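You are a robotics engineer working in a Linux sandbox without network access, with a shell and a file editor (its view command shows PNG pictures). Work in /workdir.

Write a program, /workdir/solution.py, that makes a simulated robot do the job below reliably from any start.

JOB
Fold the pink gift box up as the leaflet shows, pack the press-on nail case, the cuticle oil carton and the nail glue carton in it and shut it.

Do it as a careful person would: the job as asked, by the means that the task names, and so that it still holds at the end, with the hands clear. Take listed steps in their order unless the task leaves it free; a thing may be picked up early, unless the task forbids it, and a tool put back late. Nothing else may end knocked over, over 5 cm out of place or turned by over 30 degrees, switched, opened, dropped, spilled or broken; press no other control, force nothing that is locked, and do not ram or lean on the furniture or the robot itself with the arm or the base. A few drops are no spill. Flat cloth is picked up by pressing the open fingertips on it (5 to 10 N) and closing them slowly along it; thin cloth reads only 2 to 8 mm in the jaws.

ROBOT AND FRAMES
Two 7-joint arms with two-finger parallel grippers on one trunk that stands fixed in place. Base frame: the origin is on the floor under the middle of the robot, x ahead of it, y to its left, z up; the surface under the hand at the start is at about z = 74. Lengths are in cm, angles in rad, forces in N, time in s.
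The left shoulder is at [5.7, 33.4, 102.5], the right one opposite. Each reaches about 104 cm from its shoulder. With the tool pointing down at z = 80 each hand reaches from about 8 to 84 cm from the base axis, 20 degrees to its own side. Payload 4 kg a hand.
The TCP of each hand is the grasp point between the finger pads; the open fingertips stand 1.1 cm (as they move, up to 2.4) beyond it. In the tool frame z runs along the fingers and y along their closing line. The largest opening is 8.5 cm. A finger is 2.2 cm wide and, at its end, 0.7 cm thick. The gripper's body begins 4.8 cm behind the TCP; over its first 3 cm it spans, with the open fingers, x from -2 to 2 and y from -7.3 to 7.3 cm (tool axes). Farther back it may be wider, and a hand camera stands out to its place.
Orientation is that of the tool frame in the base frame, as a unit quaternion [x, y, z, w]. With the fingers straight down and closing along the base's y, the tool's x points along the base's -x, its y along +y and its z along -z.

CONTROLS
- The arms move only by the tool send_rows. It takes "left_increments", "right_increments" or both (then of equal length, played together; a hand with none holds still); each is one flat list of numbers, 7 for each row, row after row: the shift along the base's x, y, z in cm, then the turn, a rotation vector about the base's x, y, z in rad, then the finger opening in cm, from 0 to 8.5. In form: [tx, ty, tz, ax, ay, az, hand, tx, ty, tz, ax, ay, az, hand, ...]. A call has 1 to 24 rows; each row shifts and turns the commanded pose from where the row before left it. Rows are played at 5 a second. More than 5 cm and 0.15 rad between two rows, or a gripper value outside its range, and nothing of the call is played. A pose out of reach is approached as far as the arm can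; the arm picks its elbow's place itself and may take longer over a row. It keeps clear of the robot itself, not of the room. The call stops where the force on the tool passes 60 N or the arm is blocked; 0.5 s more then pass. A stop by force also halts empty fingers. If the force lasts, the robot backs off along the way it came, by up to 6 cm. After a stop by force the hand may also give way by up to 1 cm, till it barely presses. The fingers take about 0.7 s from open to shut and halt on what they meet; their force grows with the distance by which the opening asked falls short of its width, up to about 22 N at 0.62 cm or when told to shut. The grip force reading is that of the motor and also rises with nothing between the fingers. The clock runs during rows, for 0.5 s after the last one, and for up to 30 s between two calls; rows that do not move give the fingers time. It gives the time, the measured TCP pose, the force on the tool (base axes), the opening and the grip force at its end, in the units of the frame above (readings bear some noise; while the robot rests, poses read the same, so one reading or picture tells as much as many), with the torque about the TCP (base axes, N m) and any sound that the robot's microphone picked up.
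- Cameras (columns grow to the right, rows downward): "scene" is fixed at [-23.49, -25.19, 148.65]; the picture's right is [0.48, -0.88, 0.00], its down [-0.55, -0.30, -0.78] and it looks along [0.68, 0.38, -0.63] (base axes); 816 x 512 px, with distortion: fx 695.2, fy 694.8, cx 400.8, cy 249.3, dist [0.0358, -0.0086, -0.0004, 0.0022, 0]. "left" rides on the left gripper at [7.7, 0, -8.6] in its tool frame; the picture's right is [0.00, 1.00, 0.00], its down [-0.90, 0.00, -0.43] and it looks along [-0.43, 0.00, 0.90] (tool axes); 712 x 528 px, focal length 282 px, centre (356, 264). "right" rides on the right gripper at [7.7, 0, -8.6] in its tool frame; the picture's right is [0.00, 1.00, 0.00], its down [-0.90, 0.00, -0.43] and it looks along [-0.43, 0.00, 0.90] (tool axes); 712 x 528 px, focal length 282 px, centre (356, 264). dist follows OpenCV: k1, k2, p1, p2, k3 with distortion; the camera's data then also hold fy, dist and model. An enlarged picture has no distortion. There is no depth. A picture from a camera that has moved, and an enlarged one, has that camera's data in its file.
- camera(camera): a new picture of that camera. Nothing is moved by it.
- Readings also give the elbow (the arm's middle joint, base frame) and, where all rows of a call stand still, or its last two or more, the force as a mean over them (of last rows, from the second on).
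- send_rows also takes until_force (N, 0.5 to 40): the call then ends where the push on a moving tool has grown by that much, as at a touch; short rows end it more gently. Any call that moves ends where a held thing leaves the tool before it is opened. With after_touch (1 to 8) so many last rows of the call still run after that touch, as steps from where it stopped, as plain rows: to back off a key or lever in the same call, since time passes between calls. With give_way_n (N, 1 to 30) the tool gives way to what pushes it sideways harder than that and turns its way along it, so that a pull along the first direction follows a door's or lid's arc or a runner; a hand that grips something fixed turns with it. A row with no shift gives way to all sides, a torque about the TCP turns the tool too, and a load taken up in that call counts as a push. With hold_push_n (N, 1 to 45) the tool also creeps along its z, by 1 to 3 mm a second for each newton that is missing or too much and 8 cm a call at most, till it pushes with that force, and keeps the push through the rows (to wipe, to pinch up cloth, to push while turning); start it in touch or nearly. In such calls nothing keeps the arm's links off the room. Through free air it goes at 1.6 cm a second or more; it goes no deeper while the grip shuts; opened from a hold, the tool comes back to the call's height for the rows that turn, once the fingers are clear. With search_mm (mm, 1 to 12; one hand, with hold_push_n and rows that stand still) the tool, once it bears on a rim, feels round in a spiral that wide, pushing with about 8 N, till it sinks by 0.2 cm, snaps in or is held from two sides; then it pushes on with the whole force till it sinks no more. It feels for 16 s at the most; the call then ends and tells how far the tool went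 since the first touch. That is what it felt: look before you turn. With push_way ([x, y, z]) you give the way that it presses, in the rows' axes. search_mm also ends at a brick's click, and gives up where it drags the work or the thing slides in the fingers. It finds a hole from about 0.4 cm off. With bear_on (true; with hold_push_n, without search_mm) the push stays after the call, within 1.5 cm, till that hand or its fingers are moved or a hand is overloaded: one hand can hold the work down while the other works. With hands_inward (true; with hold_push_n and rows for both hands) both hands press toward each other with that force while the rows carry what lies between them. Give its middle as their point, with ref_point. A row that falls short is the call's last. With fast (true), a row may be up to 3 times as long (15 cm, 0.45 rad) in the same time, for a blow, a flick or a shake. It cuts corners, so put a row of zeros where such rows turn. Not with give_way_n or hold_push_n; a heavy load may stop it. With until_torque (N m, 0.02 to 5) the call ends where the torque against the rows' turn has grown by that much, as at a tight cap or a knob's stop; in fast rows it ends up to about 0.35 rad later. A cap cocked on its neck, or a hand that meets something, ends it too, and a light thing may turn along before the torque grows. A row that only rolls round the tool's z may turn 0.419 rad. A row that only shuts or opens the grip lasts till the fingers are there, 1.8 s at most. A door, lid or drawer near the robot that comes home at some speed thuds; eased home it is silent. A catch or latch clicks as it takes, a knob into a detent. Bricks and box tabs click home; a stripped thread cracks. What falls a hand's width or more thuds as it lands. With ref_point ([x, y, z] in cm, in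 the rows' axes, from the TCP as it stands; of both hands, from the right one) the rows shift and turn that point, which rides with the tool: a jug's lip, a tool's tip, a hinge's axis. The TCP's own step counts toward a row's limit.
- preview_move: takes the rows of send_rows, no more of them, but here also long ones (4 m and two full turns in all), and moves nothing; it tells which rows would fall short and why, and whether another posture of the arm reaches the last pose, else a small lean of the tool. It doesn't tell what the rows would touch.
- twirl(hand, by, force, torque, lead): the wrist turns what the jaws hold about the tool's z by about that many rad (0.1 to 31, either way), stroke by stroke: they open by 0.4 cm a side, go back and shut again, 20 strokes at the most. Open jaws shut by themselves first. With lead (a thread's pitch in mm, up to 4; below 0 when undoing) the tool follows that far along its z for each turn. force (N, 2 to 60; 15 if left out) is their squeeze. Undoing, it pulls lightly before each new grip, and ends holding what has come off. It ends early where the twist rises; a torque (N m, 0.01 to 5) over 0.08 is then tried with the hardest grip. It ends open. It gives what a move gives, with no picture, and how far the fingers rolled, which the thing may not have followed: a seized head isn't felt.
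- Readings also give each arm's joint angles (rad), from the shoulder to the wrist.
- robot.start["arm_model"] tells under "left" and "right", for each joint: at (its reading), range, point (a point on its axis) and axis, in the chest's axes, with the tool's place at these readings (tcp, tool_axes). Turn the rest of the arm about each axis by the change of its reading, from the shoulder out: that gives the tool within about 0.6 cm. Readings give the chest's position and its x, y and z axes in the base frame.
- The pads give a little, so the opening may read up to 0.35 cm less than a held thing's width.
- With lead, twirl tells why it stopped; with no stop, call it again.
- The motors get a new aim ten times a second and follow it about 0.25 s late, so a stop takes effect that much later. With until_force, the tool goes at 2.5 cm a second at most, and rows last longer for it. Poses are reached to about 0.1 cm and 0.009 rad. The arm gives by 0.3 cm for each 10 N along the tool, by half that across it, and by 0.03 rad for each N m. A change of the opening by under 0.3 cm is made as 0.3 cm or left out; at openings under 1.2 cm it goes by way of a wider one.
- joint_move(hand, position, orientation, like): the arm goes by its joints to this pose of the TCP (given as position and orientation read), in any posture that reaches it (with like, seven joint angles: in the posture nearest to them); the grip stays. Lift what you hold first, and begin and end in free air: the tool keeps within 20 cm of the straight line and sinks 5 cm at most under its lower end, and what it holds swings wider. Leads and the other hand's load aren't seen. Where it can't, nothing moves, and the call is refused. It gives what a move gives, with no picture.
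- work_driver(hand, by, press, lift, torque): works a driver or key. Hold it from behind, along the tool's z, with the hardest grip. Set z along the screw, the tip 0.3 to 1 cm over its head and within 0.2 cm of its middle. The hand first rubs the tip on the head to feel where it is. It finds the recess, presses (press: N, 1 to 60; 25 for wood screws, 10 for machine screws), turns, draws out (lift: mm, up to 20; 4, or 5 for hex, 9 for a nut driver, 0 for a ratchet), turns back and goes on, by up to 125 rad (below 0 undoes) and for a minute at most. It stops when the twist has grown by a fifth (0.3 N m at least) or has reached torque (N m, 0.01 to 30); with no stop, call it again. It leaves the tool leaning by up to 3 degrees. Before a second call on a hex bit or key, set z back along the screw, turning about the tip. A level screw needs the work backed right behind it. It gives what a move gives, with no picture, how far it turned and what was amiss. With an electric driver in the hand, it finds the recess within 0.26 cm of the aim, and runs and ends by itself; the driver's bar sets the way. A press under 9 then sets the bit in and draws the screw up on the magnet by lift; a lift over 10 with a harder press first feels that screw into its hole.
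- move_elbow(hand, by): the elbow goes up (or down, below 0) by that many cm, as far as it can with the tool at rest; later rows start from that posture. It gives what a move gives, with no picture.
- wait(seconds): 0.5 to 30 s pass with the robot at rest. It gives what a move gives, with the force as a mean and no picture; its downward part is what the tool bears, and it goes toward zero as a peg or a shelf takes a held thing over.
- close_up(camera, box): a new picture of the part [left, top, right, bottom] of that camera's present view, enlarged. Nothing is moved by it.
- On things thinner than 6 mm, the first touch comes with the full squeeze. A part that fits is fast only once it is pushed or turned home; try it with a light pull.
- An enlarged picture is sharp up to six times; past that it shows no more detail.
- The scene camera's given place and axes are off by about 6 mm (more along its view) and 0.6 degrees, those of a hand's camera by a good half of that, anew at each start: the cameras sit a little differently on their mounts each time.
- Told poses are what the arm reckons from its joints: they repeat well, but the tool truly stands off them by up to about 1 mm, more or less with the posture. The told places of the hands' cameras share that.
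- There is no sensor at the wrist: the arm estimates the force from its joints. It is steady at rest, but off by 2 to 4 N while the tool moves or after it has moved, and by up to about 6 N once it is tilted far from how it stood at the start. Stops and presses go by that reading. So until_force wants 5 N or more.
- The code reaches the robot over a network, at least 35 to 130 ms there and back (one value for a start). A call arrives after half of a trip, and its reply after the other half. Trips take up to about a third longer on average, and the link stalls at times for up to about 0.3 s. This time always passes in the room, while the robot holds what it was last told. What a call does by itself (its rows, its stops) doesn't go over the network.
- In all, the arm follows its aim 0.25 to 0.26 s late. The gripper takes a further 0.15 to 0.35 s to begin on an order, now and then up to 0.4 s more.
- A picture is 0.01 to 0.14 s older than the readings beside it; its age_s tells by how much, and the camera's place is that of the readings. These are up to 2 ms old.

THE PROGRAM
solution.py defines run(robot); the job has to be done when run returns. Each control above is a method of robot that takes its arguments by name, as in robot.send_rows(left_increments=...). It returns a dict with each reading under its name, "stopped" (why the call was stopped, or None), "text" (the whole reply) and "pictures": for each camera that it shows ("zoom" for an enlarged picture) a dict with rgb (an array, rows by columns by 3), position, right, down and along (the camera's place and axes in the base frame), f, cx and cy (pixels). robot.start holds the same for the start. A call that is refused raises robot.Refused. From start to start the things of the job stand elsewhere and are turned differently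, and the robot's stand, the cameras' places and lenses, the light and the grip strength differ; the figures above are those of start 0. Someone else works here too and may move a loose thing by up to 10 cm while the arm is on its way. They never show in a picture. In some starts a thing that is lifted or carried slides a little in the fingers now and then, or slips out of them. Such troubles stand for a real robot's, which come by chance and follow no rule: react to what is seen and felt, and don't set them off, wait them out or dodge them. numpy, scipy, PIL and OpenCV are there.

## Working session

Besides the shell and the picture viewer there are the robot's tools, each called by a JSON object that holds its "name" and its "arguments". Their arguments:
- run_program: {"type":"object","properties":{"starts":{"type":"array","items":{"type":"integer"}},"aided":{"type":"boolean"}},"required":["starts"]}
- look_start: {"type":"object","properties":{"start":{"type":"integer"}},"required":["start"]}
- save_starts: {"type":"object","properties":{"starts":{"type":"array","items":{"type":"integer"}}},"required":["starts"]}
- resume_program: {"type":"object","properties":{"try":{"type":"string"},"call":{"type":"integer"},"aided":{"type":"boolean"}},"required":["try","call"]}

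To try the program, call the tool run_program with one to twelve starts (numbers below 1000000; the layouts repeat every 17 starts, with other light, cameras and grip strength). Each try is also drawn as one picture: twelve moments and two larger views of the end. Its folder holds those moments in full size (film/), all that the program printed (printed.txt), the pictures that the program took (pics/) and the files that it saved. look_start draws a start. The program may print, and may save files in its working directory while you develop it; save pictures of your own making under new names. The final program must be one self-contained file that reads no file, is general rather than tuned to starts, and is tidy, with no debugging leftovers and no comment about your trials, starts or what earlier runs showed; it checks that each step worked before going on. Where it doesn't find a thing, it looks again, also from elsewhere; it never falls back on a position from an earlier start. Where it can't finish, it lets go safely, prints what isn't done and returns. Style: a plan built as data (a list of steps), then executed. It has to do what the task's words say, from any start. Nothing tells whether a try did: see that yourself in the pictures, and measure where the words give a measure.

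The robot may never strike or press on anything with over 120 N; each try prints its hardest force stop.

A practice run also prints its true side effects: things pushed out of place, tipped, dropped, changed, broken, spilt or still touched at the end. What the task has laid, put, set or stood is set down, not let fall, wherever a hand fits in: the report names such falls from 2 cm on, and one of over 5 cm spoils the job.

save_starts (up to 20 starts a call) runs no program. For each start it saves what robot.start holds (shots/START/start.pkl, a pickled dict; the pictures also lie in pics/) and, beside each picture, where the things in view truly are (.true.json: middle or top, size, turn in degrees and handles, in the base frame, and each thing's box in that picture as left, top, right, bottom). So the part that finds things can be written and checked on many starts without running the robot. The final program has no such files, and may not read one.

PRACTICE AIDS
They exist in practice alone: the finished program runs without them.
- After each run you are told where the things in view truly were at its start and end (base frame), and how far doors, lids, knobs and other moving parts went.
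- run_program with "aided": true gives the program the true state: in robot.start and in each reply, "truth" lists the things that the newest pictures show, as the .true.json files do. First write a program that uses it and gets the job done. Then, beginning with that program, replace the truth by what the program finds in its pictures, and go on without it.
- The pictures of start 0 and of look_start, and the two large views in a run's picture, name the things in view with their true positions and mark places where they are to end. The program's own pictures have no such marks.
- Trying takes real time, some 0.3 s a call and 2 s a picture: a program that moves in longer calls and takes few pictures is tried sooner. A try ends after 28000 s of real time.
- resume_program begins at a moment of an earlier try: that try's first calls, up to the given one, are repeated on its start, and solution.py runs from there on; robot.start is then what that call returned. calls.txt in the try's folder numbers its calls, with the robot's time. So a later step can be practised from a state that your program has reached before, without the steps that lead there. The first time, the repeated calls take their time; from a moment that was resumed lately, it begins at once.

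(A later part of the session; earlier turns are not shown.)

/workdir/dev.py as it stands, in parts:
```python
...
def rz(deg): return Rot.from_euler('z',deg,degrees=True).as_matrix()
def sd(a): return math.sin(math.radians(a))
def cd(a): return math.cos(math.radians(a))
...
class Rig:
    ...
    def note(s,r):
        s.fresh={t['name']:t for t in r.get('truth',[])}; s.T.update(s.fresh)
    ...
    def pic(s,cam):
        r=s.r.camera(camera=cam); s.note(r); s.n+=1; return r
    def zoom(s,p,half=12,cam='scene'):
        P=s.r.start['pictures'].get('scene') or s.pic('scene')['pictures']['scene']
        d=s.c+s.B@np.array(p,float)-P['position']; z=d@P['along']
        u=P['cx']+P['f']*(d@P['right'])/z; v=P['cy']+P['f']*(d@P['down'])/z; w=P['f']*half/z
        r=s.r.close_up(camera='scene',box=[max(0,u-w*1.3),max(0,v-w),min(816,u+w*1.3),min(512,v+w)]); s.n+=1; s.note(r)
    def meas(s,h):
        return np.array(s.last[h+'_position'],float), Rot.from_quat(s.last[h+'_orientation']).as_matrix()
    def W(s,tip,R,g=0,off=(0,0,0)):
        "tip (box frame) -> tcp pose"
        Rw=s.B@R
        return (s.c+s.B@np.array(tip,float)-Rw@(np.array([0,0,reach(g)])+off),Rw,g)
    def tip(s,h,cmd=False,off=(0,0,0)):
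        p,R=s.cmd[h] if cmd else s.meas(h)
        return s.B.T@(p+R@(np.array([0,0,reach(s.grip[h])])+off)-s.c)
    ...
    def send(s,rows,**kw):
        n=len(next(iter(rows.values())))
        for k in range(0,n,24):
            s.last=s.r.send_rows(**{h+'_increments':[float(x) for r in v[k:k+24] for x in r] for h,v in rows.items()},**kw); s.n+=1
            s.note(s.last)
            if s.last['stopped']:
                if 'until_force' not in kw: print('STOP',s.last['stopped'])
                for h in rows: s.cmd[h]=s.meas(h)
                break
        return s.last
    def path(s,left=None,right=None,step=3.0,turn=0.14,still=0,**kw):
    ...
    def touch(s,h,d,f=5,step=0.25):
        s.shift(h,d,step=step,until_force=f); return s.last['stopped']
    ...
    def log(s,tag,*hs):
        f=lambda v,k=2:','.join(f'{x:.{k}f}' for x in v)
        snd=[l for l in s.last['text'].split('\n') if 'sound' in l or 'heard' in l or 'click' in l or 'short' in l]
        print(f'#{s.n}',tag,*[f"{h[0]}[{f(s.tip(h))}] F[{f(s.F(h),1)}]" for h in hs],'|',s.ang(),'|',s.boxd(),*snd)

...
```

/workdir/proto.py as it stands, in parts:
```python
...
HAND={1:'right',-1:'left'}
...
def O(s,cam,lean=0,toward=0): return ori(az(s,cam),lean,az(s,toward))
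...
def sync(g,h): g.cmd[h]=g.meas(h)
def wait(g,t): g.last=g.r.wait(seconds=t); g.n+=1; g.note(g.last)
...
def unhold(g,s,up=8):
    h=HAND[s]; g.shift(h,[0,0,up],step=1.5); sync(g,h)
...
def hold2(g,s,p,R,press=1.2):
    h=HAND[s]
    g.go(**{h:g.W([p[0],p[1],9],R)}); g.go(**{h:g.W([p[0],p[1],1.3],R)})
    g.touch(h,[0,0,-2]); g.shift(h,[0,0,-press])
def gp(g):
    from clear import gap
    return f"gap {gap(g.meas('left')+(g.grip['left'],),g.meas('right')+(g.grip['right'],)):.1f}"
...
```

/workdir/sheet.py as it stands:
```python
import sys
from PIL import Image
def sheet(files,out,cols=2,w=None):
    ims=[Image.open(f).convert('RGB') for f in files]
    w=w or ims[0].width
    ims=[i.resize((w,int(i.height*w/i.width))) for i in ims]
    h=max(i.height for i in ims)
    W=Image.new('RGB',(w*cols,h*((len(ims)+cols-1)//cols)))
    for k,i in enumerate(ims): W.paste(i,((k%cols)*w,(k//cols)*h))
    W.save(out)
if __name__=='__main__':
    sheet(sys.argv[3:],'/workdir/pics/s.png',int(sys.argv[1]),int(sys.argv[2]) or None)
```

View /workdir/pics/s.png

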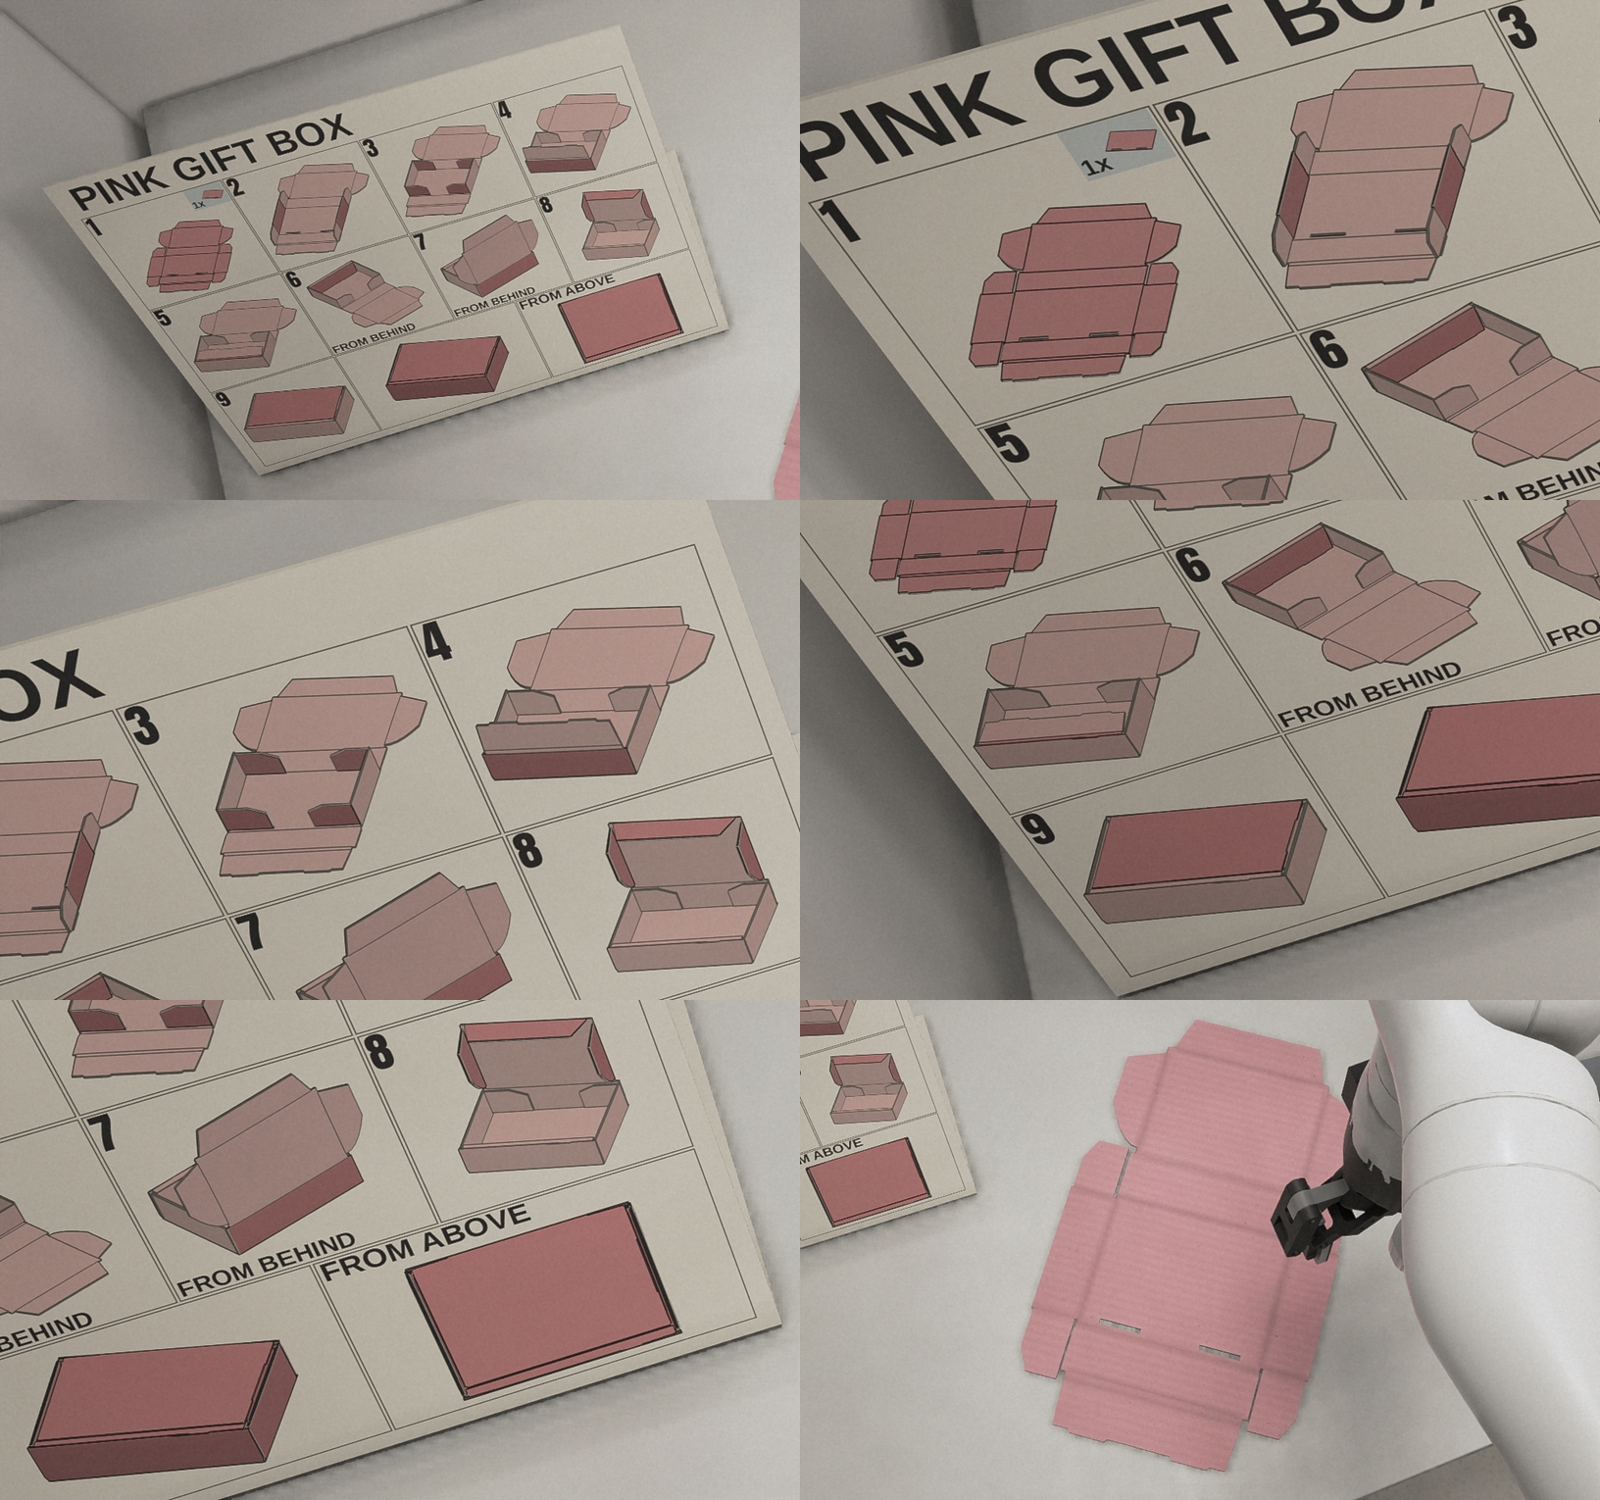

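```bash
cd /workdir; cp solution.py aided_tray.py; cat >> proto.py <<'EOF'
def RX(a): return Rot.from_euler('x',a,degrees=True).as_matrix()
def apart(g,y=0,z=14): g.go(left=g.W([-13,y,z],O(-1,0,10,0)),right=g.W([13,y,z],O(1,0,10,0)))
def tilt(g,s=1,top=92,pre=0.3):
    h=HAND[s]; go=lambda poses,**k:g.path(**{h:poses},**k)
    def at(th,d):
        R=RX(30*(1-th/90))@O(s,0,10*th/90,0); zc=2.6+0.9*th/90; L=12.45+1.3-d
        return g.W([s*1.0,6.15-L*cd(th)+zc*sd(th),0.15+L*sd(th)+zc*cd(th)],R,0,(0,0,-1.2))
    up=lambda P,d=6:(P[0]+[0,0,d],P[1],P[2])
    go([up(at(0,-1)),at(0,-1),at(0,pre)])
    for a in (15,30,50,70,85,top):
        go([at(t,pre) for t in np.linspace(getattr(g,'th',0),a,4)[1:]],step=1.2); g.th=a; g.pic('scene'); g.log(f'tilt {a} '+gp(g),h)
    wait(g,3)
    go([at(t,pre) for t in np.linspace(top,50,8)]+[at(45,-2),up(at(45,-2),3)],step=1.5); g.pic('scene'); g.log('tilted',h); sync(g,h)
def crease(g,s,hinge,out,length,R,R2,top=170,holder=None):
    "fold a flat panel; out: horizontal outward direction; tool x face -1.1"
    h=HAND[s]; off=(-1.1,0,0); hinge=np.array([*hinge,0.]); out=np.array([*out,0.])
    P=lambda r,z,R=R:g.W(hinge+r*out+[0,0,z],R,0,off)
    go=lambda poses,**k:g.path(**{h:poses},**k)
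    go([P(length+0.9,7),P(length+0.9,1)]); g.touch(h,[0,0,-2]); z0=g.tip(h,off=off)[2]
    if holder: holder()
    L=length-0.65
    go([P(length+0.9,z0-0.1)],step=0.5); go([P(L,z0-0.1)],step=0.3,still=1); g.log('push '+gp(g),h)
    go([P(L*cd(a),z0+L*sd(a)) for a in range(4,41,4)]+[P((L+0.2)*cd(a),z0+(L+0.2)*sd(a)) for a in range(45,76,5)]); g.log('a70',h)
    r=length-0.9
    at=lambda a,r=r:P(r*cd(a)+0.15*sd(a),0.15+r*sd(a)-0.15*cd(a),R2)
    go([P(length*0.72,length*0.77),P(length+0.8,length*0.6),P(length+0.8,0.6,R2),at(14,r+0.1)]+[at(a) for a in np.linspace(25,top,13)],still=2); wait(g,3); g.pic('scene'); g.log('over '+gp(g),h)
    go([at(a) for a in np.linspace(top,60,6)]+[P(length,8,R2)]); g.pic('scene'); g.log('done',h); sync(g,h)
EOF
cat > solution.py <<'EOF'
from sys import path; path.insert(0,'/workdir')
from proto import *
def run(robot):
    g=Rig(robot); g.grip={'left':0,'right':0}
    g.go(left=g.W([-8,14,14],O(-1,0,25,0)))
    hold2(g,-1,[-1,17.3],O(-1,0,25,20)); g.log('held','left')
    g.go(right=g.W([8,-9,12],O(1,0,10,0)))
    tilt(g)
    g.zoom([0,10,2],16)
EOF
```

```text
(no output)
```

{"name": "resume_program", "arguments": {"try": "runs/029_start11", "call": 101, "aided": true}}

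```text
start 11: the program ran to its end; ended at 249 s after 24 calls; force stops 0; side effects: nail box lid is still touched; picture: runs/030_start11/film.png
truly, at the start (base frame, cm): pink gift box middle [37.3, 3.8, 74.1], turned -98.0 degrees; press-on nail case middle [46.6, -30.1, 75.6], turned 156.0 degrees; pink gift box inside top [37.5, 3.8, 74.3], turned -98.0 degrees; cuticle oil carton middle [39.3, -26.8, 75.8], turned 66.0 degrees; nail glue carton middle [33.1, -24.0, 75.6], turned 66.0 degrees; pink gift box left lid wing middle [54.8, 10.7, 74.1], turned to 0.0 degrees (shut 90.0, open 0.0); pink gift box lid middle [53.3, 1.6, 74.1], turned to -0.0 degrees (shut 90.0, open 0.0); pink gift box left back ear middle [46.9, 12.9, 74.1], turned to 0.0 degrees (shut 90.0, open 0.0); pink gift box back wall middle [45.5, 2.7, 74.1], turned to -0.0 degrees (shut 90.0, open 0.0); pink gift box lid flap middle [60.5, 0.5, 74.1], turned to 0.0 degrees (shut 90.0, open 0.0); pink gift box right lid wing middle [52.2, -7.7, 74.1], turned to 0.0 degrees (shut 90.0, open 0.0); pink gift box left side middle [38.7, 14.0, 74.1], turned to 0.0 degrees (shut 90.0, open 0.0); pink gift box right back ear middle [44.0, -7.5, 74.1], turned to 0.0 degrees (shut 90.0, open 0.0); pink gift box right side middle [35.8, -6.4, 74.1], turned to 0.0 degrees (shut 90.0, open 0.0); pink gift box left front ear middle [30.3, 15.2, 74.1], turned to -0.0 degrees (shut 90.0, open 0.0); pink gift box front wall middle [29.0, 5.0, 74.1], turned to -0.0 degrees (shut 90.0, open 0.0)
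truly, at the end (base frame, cm): pink gift box middle [38.1, 3.7, 74.2], turned -97.0 degrees; press-on nail case middle [46.6, -30.1, 75.6], turned 156.0 degrees; pink gift box inside top [38.3, 3.7, 74.3], turned -97.0 degrees; cuticle oil carton middle [39.3, -26.8, 75.8], turned 66.0 degrees; nail glue carton middle [33.1, -24.0, 75.6], turned 66.0 degrees; pink gift box lid middle [54.1, 1.8, 74.1], turned to 0.1 degrees (shut 90.0, open 0.0); pink gift box lid flap middle [61.4, 0.9, 74.1], turned to 0.1 degrees (shut 90.0, open 0.0); pink gift box left lid wing middle [55.5, 11.0, 74.1], turned to 0.1 degrees (shut 90.0, open 0.0); pink gift box back wall middle [46.4, 2.7, 74.2], turned to -0.1 degrees (shut 90.0, open 0.0); pink gift box right lid wing middle [53.3, -7.5, 74.1], turned to 0.1 degrees (shut 90.0, open 0.0); pink gift box left back ear middle [44.9, 8.7, 76.3], turned to 82.6 degrees (shut 90.0, open 0.0); pink gift box right back ear middle [43.5, -2.7, 76.3], turned to 83.5 degrees (shut 90.0, open 0.0); pink gift box left side middle [39.0, 11.8, 76.3], turned to 89.5 degrees (shut 90.0, open 0.0); pink gift box wall top middle [32.3, 4.4, 78.4], turned to 92.2 degrees (shut 90.0, open 0.0); pink gift box right side middle [37.1, -4.4, 76.3], turned to 90.1 degrees (shut 90.0, open 0.0); pink gift box inner wall middle [32.7, 4.3, 76.3], turned to 86.9 degrees (shut 90.0, open 0.0)
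truly, parts that move: pink gift box left lid wing turns from 90 (shut) to 0 (open) degrees: 0 at the start, 0 to 0.1 on the way, 0.1 at the end; pink gift box lid turns from 90 (shut) to 0 (open) degrees: -0 at the start, -0.1 to 0.1 on the way, 0.1 at the end; pink gift box left back ear turns from 90 (shut) to 0 (open) degrees: 0 at the start, -56.3 to 145 on the way, 82.6 at the end; pink gift box back wall turns from 90 (shut) to 0 (open) degrees: -0 at the start, -0.2 to 0.2 on the way, -0.1 at the end; pink gift box lid flap turns from 90 (shut) to 0 (open) degrees: 0 at the start, 0 to 0.1 on the way, 0.1 at the end; pink gift box right lid wing turns from 90 (shut) to 0 (open) degrees: 0 at the start, 0 to 0.1 on the way, 0.1 at the end; pink gift box left side turns from 90 (shut) to 0 (open) degrees: 0 at the start, 0 to 154 on the way, 89.5 at the end; pink gift box right back ear turns from 90 (shut) to 0 (open) degrees: 0 at the start, -60.6 to 146.5 on the way, 83.5 at the end
#5 held l[-1.00,17.38,0.62] F[-2.2,-5.2,19.6] | Ls=90 Rs=90 Rfe=90 Lbe=83 Rbe=84 wt=92 | box -0.0,0.1,0.2,0 t0
#9 tilt 15 gap 18.8 r[1.82,-7.06,11.78] F[1.1,0.3,2.2] | fw=89 iw=87 | box -0.0,0.1,0.2,0 t0
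#11 tilt 30 gap 17.9 r[1.71,-5.12,14.86] F[1.0,-1.1,3.2] |  | box -0.0,0.1,0.2,0 t0
#13 tilt 50 gap 15.5 r[1.71,-1.28,17.85] F[2.2,-2.1,0.7] |  | box -0.0,0.1,0.2,0 t0
#15 tilt 70 gap 12.4 r[1.66,3.31,19.32] F[2.1,-1.2,0.5] |  | box -0.0,0.1,0.2,0 t0
#17 tilt 85 gap 9.4 r[1.60,6.97,19.26] F[2.3,-1.4,0.5] |  | box -0.0,0.1,0.2,0 t0
#19 tilt 92 gap 8.3 r[1.65,8.64,18.86] F[2.0,-1.8,-1.9] |  | box -0.0,0.1,0.2,0 t0
#22 tilted r[1.78,-3.99,21.85] F[1.8,-1.0,-1.2] |  | box -0.0,0.1,0.2,0 t0
```

```bash
cd /workdir; cat runs/030_start11/calls.txt | tail -26; python3 sheet.py 3 600 runs/030_start11/film/0[1-6]*.png
```

```text
100 220.2 s send_rows
101 220.2 s close_up
102 221.8 s send_rows
103 223.1 s send_rows
104 224.4 s send_rows
105 226.0 s send_rows
106 226.8 s send_rows
107 228.3 s send_rows
108 229.8 s send_rows
109 231.5 s send_rows
110 231.6 s camera
111 233.4 s send_rows
112 233.4 s camera
113 235.3 s send_rows
114 235.4 s camera
115 237.3 s send_rows
116 237.4 s camera
117 239.2 s send_rows
118 239.2 s camera
119 240.4 s send_rows
120 240.4 s camera
121 244.0 s wait
122 248.3 s send_rows
123 248.4 s camera
124 248.5 s camera
125 248.5 s close_up
```

View /workdir/pics/s.png

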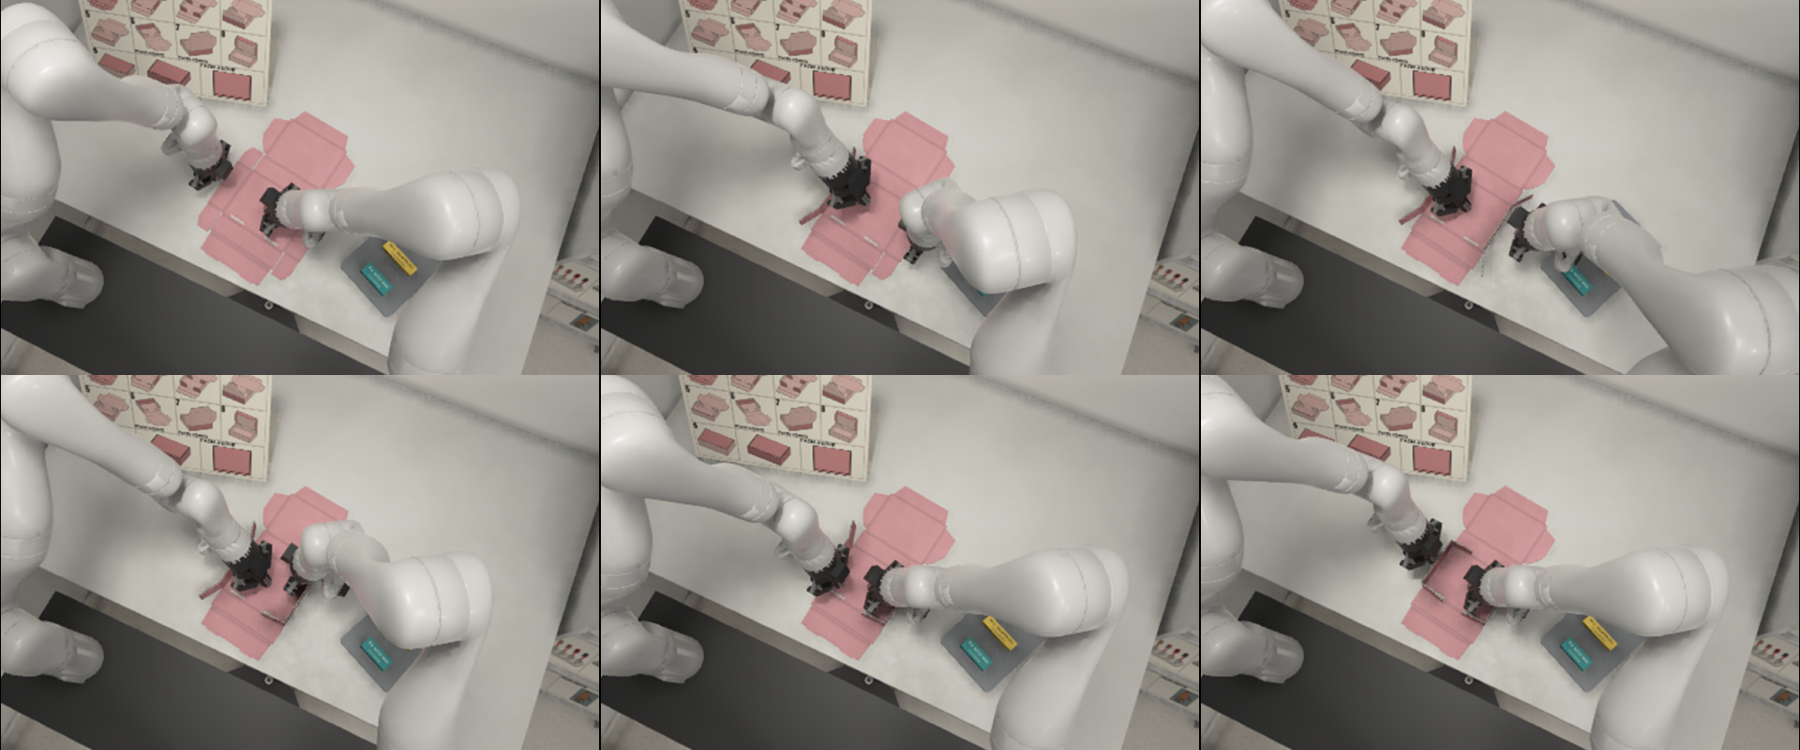

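```bash
cd /workdir; python3 - <<'EOF'
s=open('dev.py').read()
s=s.replace("""            s.note(s.last)
            if s.last['stopped']:""","""            s.note(s.last)
            if s.last['stopped'] is None and k+24>=n:
                for h in rows:
                    if np.linalg.norm(s.meas(h)[0]-s.cmd[h][0])>2.0: print('OFF',h,s.meas(h)[0]-s.cmd[h][0],s.last['text'][:400],s.last[h+'_joint angles'])
            if s.last['stopped']:""")
open('dev.py','w').write(s)
EOF
cat > solution.py <<'EOF'
from sys import path; path.insert(0,'/workdir')
from proto import *
def run(robot):
    g=Rig(robot); g.grip={'left':0,'right':0}
    g.go(right=g.W([1,-8.3,8.7],RX(30)@O(1,0)))
    print(g.last['text'])
EOF
```

```text
(no output)
```

{"name": "resume_program", "arguments": {"try": "runs/030_start11", "call": 107, "aided": true}}

```text
start 11: the program ran to its end; ended at 230 s after 1 calls; force stops 0; side effects: nail box lid is still touched; picture: runs/031_start11/film.png
truly, at the start (base frame, cm): pink gift box middle [37.3, 3.8, 74.1], turned -98.0 degrees; press-on nail case middle [46.6, -30.1, 75.6], turned 156.0 degrees; pink gift box inside top [37.5, 3.8, 74.3], turned -98.0 degrees; cuticle oil carton middle [39.3, -26.8, 75.8], turned 66.0 degrees; nail glue carton middle [33.1, -24.0, 75.6], turned 66.0 degrees; pink gift box left lid wing middle [54.8, 10.7, 74.1], turned to 0.0 degrees (shut 90.0, open 0.0); pink gift box lid middle [53.3, 1.6, 74.1], turned to -0.0 degrees (shut 90.0, open 0.0); pink gift box left back ear middle [46.9, 12.9, 74.1], turned to 0.0 degrees (shut 90.0, open 0.0); pink gift box back wall middle [45.5, 2.7, 74.1], turned to -0.0 degrees (shut 90.0, open 0.0); pink gift box lid flap middle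 [60.5, 0.5, 74.1], turned to 0.0 degrees (shut 90.0, open 0.0); pink gift box right lid wing middle [52.2, -7.7, 74.1], turned to 0.0 degrees (shut 90.0, open 0.0); pink gift box left side middle [38.7, 14.0, 74.1], turned to 0.0 degrees (shut 90.0, open 0.0); pink gift box right back ear middle [44.0, -7.5, 74.1], turned to 0.0 degrees (shut 90.0, open 0.0); pink gift box right side middle [35.8, -6.4, 74.1], turned to 0.0 degrees (shut 90.0, open 0.0); pink gift box left front ear middle [30.3, 15.2, 74.1], turned to -0.0 degrees (shut 90.0, open 0.0); pink gift box front wall middle [29.0, 5.0, 74.1], turned to -0.0 degrees (shut 90.0, open 0.0)
truly, at the end (base frame, cm): pink gift box middle [38.1, 3.7, 74.2], turned -97.0 degrees; press-on nail case middle [46.6, -30.1, 75.6], turned 156.0 degrees; pink gift box inside top [38.2, 3.7, 74.3], turned -97.0 degrees; cuticle oil carton middle [39.3, -26.8, 75.8], turned 66.0 degrees; nail glue carton middle [33.1, -24.0, 75.6], turned 66.0 degrees; pink gift box lid middle [54.1, 1.8, 74.1], turned to 0.1 degrees (shut 90.0, open 0.0); pink gift box lid flap middle [61.4, 0.9, 74.1], turned to 0.1 degrees (shut 90.0, open 0.0); pink gift box wall top middle [32.2, 4.4, 78.4], turned to 92.2 degrees (shut 90.0, open 0.0); pink gift box left lid wing middle [55.4, 11.0, 74.1], turned to 0.1 degrees (shut 90.0, open 0.0); pink gift box front wall middle [31.9, 4.4, 76.3], turned to 89.3 degrees (shut 90.0, open 0.0); pink gift box inner wall middle [32.6, 4.3, 76.3], turned to 86.9 degrees (shut 90.0, open 0.0); pink gift box back wall middle [46.3, 2.7, 74.2], turned to -0.1 degrees (shut 90.0, open 0.0); pink gift box right lid wing middle [53.3, -7.4, 74.1], turned to 0.1 degrees (shut 90.0, open 0.0); pink gift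 box left back ear middle [44.8, 8.7, 76.3], turned to 82.6 degrees (shut 90.0, open 0.0); pink gift box right back ear middle [43.5, -2.7, 76.3], turned to 83.6 degrees (shut 90.0, open 0.0); pink gift box right side middle [37.1, -4.4, 76.3], turned to 90.1 degrees (shut 90.0, open 0.0)
truly, parts that move: pink gift box left lid wing turns from 90 (shut) to 0 (open) degrees: 0 at the start, 0 to 0.1 on the way, 0.1 at the end; pink gift box lid turns from 90 (shut) to 0 (open) degrees: -0 at the start, -0 to 0.1 on the way, 0.1 at the end; pink gift box left back ear turns from 90 (shut) to 0 (open) degrees: 0 at the start, 0 to 82.6 on the way, 82.6 at the end; pink gift box back wall turns from 90 (shut) to 0 (open) degrees: -0 at the start, -0.2 to -0 on the way, -0.1 at the end; pink gift box lid flap turns from 90 (shut) to 0 (open) degrees: 0 at the start, 0 to 0.1 on the way, 0.1 at the end; pink gift box right lid wing turns from 90 (shut) to 0 (open) degrees: 0 at the start, 0 to 0.1 on the way, 0.1 at the end; pink gift box left side turns from 90 (shut) to 0 (open) degrees: 0 at the start, 0 to 89.5 on the way, 89.5 at the end; pink gift box right back ear turns from 90 (shut) to 0 (open) degrees: 0 at the start, 0 to 83.6 on the way, 83.6 at the end
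t: 230.0
left_position: [55.83, 3.44, 76.77]
left_orientation: [0.735, 0.644, -0.2, 0.077]
left_wrist_force: [-4.8, 2.5, 19.4]
left_moment: [0.17, 0.2, 0.04]
left_grip_width: 0.0
left_grip_force: 15.3
left_joint angles: [0.29, 0.99, -0.038, 1.304, -0.478, 0.981, -1.457]
left_elbow: [39.8, 23.5, 125.59]
right_position: [28.44, 2.93, 85.25]
right_orientation: [-0.644, 0.731, -0.165, 0.157]
right_wrist_force: [-0.7, -1.5, 1.7]
right_moment: [0.26, -0.18, 0.35]
right_grip_width: 0.0
right_grip_force: 18.9
right_joint angles: [1.887, 0.616, 0.789, 2.058, 0.044, 0.497, -2.96]
right_elbow: [-0.99, -9.28, 136.59]
right hand out of reach, approached as far as the arm can: row 4 (row 4: the arm would meet the robot's body; short by 1.0 cm and 0.07 rad)
right joints allow a turn about the tool's z of: [0.0, -6.283]
chest position: [-0.03, 0.02, 102.47]
chest axes: [[1.0, 0.0, 0.0005], [0.0, 1.0, 0.0], [-0.0005, 0.0, 1.0]]
```

```bash
cd /workdir; python3 lay.py
```

```text
(no output)
```

View /workdir/pics/s.png

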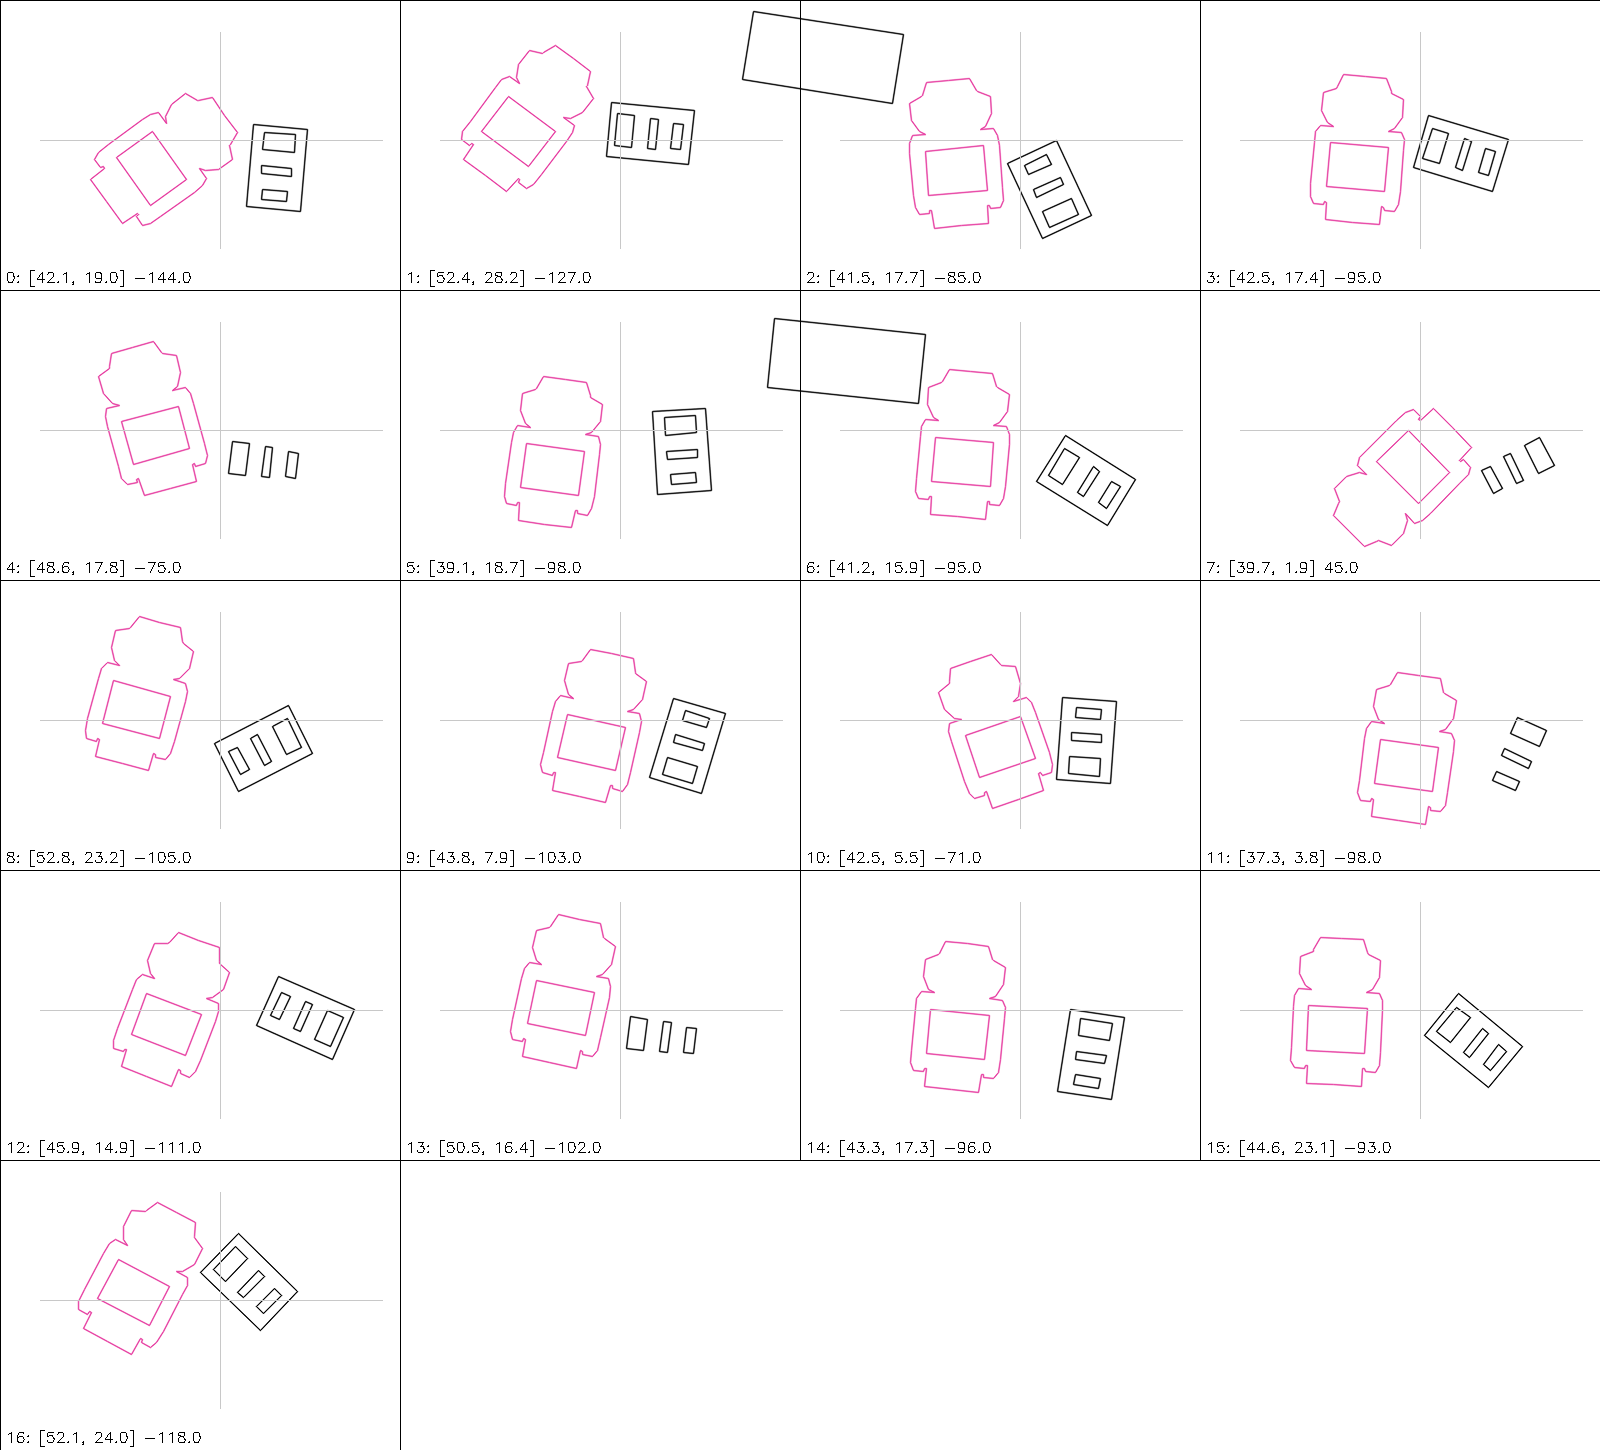

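```bash
cd /workdir; python3 - <<'EOF'
s=open('proto.py').read()
a=s.index("    def at(th,d):\n        R=RX(30"); b=s.index("    up=lambda P,d=6:(P[0]+[0,0,d],P[1],P[2])\n    go([up(at(0,-1))")
s=s[:a]+"""    def at(th,d):
        R=RX(10-20*th/90)@O(s,90); zc=3.0; L=12.45-d
        return g.W([s*1.0,6.15-L*cd(th)+zc*sd(th),0.15+L*sd(th)+zc*cd(th)],R,0,(1.1,0,0))
"""+s[b:]
open('proto.py','w').write(s)
s=open('dev.py').read()
s=s.replace("s.last['text'][:400],s.last[h+'_joint angles'])","[l for l in s.last['text'].split('\\n') if 'row' in l],s.last[h+'_joint angles'])")
open('dev.py','w').write(s)
EOF
cat > solution.py <<'EOF'
from sys import path; path.insert(0,'/workdir')
from proto import *
def run(robot):
    g=Rig(robot); g.grip={'left':0,'right':0}
    print(g.last['left_joint angles'],g.last['right_joint angles'])
    g.go(left=g.W([-8,14,14],O(-1,0,25,0)))
    hold2(g,-1,[-1,17.3],O(-1,0,25,20)); g.log('held','left')
    g.go(right=g.W([8,-6,12],O(1,90)))
    print(g.last['left_joint angles'],g.last['right_joint angles'])
    tilt(g)
    g.zoom([0,10,2],16)
EOF
```

```text
(no output)
```

{"name": "resume_program", "arguments": {"try": "runs/029_start11", "call": 101, "aided": true}}

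```text
start 11: the program ran to its end; ended at 247 s after 24 calls; force stops 0; side effects: nail box lid is still touched; picture: runs/032_start11/film.png
truly, at the start (base frame, cm): pink gift box middle [37.3, 3.8, 74.1], turned -98.0 degrees; press-on nail case middle [46.6, -30.1, 75.6], turned 156.0 degrees; pink gift box inside top [37.5, 3.8, 74.3], turned -98.0 degrees; cuticle oil carton middle [39.3, -26.8, 75.8], turned 66.0 degrees; nail glue carton middle [33.1, -24.0, 75.6], turned 66.0 degrees; pink gift box left lid wing middle [54.8, 10.7, 74.1], turned to 0.0 degrees (shut 90.0, open 0.0); pink gift box lid middle [53.3, 1.6, 74.1], turned to -0.0 degrees (shut 90.0, open 0.0); pink gift box left back ear middle [46.9, 12.9, 74.1], turned to 0.0 degrees (shut 90.0, open 0.0); pink gift box back wall middle [45.5, 2.7, 74.1], turned to -0.0 degrees (shut 90.0, open 0.0); pink gift box lid flap middle [60.5, 0.5, 74.1], turned to 0.0 degrees (shut 90.0, open 0.0); pink gift box right lid wing middle [52.2, -7.7, 74.1], turned to 0.0 degrees (shut 90.0, open 0.0); pink gift box left side middle [38.7, 14.0, 74.1], turned to 0.0 degrees (shut 90.0, open 0.0); pink gift box right back ear middle [44.0, -7.5, 74.1], turned to 0.0 degrees (shut 90.0, open 0.0); pink gift box right side middle [35.8, -6.4, 74.1], turned to 0.0 degrees (shut 90.0, open 0.0); pink gift box left front ear middle [30.3, 15.2, 74.1], turned to -0.0 degrees (shut 90.0, open 0.0); pink gift box front wall middle [29.0, 5.0, 74.1], turned to -0.0 degrees (shut 90.0, open 0.0)
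truly, at the end (base frame, cm): pink gift box middle [39.9, 3.4, 78.5], turned -97.0 degrees; press-on nail case middle [46.6, -30.1, 75.6], turned 156.0 degrees; pink gift box inside top [40.1, 3.4, 78.5], turned -97.0 degrees; cuticle oil carton middle [39.3, -26.8, 75.8], turned 66.0 degrees; nail glue carton middle [33.1, -24.0, 75.6], turned 66.0 degrees; pink gift box lid middle [54.2, 1.8, 74.1], turned to 0.0 degrees (shut 90.0, open 0.0); pink gift box lid flap middle [61.5, 0.9, 74.1], turned to 0.1 degrees (shut 90.0, open 0.0); pink gift box wall top middle [38.7, 3.6, 85.6], turned to 91.9 degrees (shut 90.0, open 0.0); pink gift box front wall middle [37.0, 3.8, 84.3], turned to 89.3 degrees (shut 90.0, open 0.0); pink gift box left lid wing middle [55.5, 11.0, 74.1], turned to 0.2 degrees (shut 90.0, open 0.0); pink gift box inner wall middle [37.5, 3.7, 83.8], turned to 87.1 degrees (shut 90.0, open 0.0); pink gift box back wall middle [46.4, 2.7, 74.1], turned to 44.4 degrees (shut 90.0, open 0.0); pink gift box left back ear middle [46.3, 8.5, 75.8], turned to 85.6 degrees (shut 90.0, open 0.0); pink gift box right lid wing middle [53.3, -7.5, 74.1], turned to 0.1 degrees (shut 90.0, open 0.0); pink gift box right back ear middle [45.0, -2.9, 75.8], turned to 85.9 degrees (shut 90.0, open 0.0); pink gift box right side middle [40.5, -4.8, 80.0], turned to 89.8 degrees (shut 90.0, open 0.0)
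truly, parts that move: pink gift box left lid wing turns from 90 (shut) to 0 (open) degrees: 0 at the start, 0 to 0.2 on the way, 0.2 at the end; pink gift box lid turns from 90 (shut) to 0 (open) degrees: -0 at the start, -0 to 4.7 on the way, 0 at the end; pink gift box left back ear turns from 90 (shut) to 0 (open) degrees: 0 at the start, 0 to 90.1 on the way, 85.6 at the end; pink gift box back wall turns from 90 (shut) to 0 (open) degrees: -0 at the start, -0.2 to 90.6 on the way, 44.4 at the end; pink gift box lid flap turns from 90 (shut) to 0 (open) degrees: 0 at the start, 0 to 0.1 on the way, 0.1 at the end; pink gift box right lid wing turns from 90 (shut) to 0 (open) degrees: 0 at the start, 0 to 0.1 on the way, 0.1 at the end; pink gift box left side turns from 90 (shut) to 0 (open) degrees: 0 at the start, 0 to 89.5 on the way, 89.4 at the end; pink gift box right back ear turns from 90 (shut) to 0 (open) degrees: 0 at the start, 0 to 89.1 on the way, 85.9 at the end
[0.346, 0.314, 0.066, 2.019, -0.279, 0.798, -1.539] [0.796, 0.297, 0.321, 2.063, -0.363, 0.724, -1.922]
#5 held l[-0.94,17.39,0.62] F[-0.7,-4.0,19.1] | Ls=90 Rs=90 Rfe=90 Lbe=83 Rbe=84 wt=92 iw=87 | box -0.0,0.1,0.2,0 t0
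[0.29, 0.988, -0.037, 1.309, -0.487, 0.977, -1.45] [0.857, 0.396, -0.014, 1.948, 0.01, 0.799, -1.0]
#9 tilt 15 gap 12.8 r[0.99,-6.25,6.17] F[-0.0,-5.3,1.5] | Lfe=90 fw=91 bw=9 lid=5 | box 0.1,0.3,1.9,0 t13
#11 tilt 30 gap 12.4 r[0.97,-4.40,8.96] F[3.3,-7.9,4.3] | bw=24 | box 0.1,0.9,3.4,0 t28
#13 tilt 50 gap 9.5 r[0.92,-0.67,11.63] F[3.1,-6.2,4.4] | Lbe=86 bw=49 lid=0 | box 0.0,2.3,4.9,0 t49
#15 tilt 70 gap 6.4 r[0.92,3.64,12.97] F[-0.2,-1.2,4.0] | Lbe=88 bw=70 | box -0.0,4.1,5.9,0 t70
#17 tilt 85 gap 4.9 r[0.88,6.97,12.99] F[1.6,-1.7,6.3] | Lbe=89 Rbe=89 bw=84 | box 0.0,5.7,6.3,0 t84
#19 tilt 92 gap 4.6 r[0.88,8.53,12.75] F[2.5,-2.1,3.6] | Lbe=90 bw=91 | box 0.0,6.4,6.4,0 t92
#22 tilted r[1.02,-3.14,15.57] F[1.2,-1.7,0.2] | Lbe=86 fw=89 bw=44 | box 0.1,1.9,4.5,0 t44
```

```bash
cd /workdir; cat >> proto.py <<'EOF'
def lidframe(g):
    g.pic('scene')
    t=g.T['pink gift box back wall']; b=g.T['pink gift box']; g.yaw=b['yaw']; g.B=rz(g.yaw)
    g.c=np.array(t['pivot'])-g.B@[0,6.15,0]; g.c[2]=74
def wing(g,s,top=170,holder=None):
    crease(g,s,(s*7.7,17.3),(s,0),3.5,O(s,0),O(s,0,15,0),top,holder)
def flap(g,s,top=180,holder=None,X=2):
    crease(g,s,(s*X,21.72),(0,1),3.48,O(s,90),O(s,90,15,90),top,holder)
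EOF
cat > solution.py <<'EOF'
from sys import path; path.insert(0,'/workdir')
from proto import *
def run(robot):
    g=Rig(robot); g.grip={'left':0,'right':0}; lidframe(g)
    g.go(right=g.W([13,4,17],O(1,40)))
    g.go(right=g.W([13,15,12],O(1,0)))
    wing(g,1)
    unhold(g,-1); apart(g,17,12)
    wing(g,-1,holder=lambda:hold2(g,1,[1,17.3],O(1,0,25,0)))
    unhold(g,1); apart(g,17,12)
    g.go(left=g.W([-6,24,10],O(-1,90)))
    flap(g,-1,holder=lambda:hold2(g,1,[1.5,14],O(1,0,25,-20)),X=1.5)
    g.zoom([0,10,2],16)
EOF
```

```text
(no output)
```

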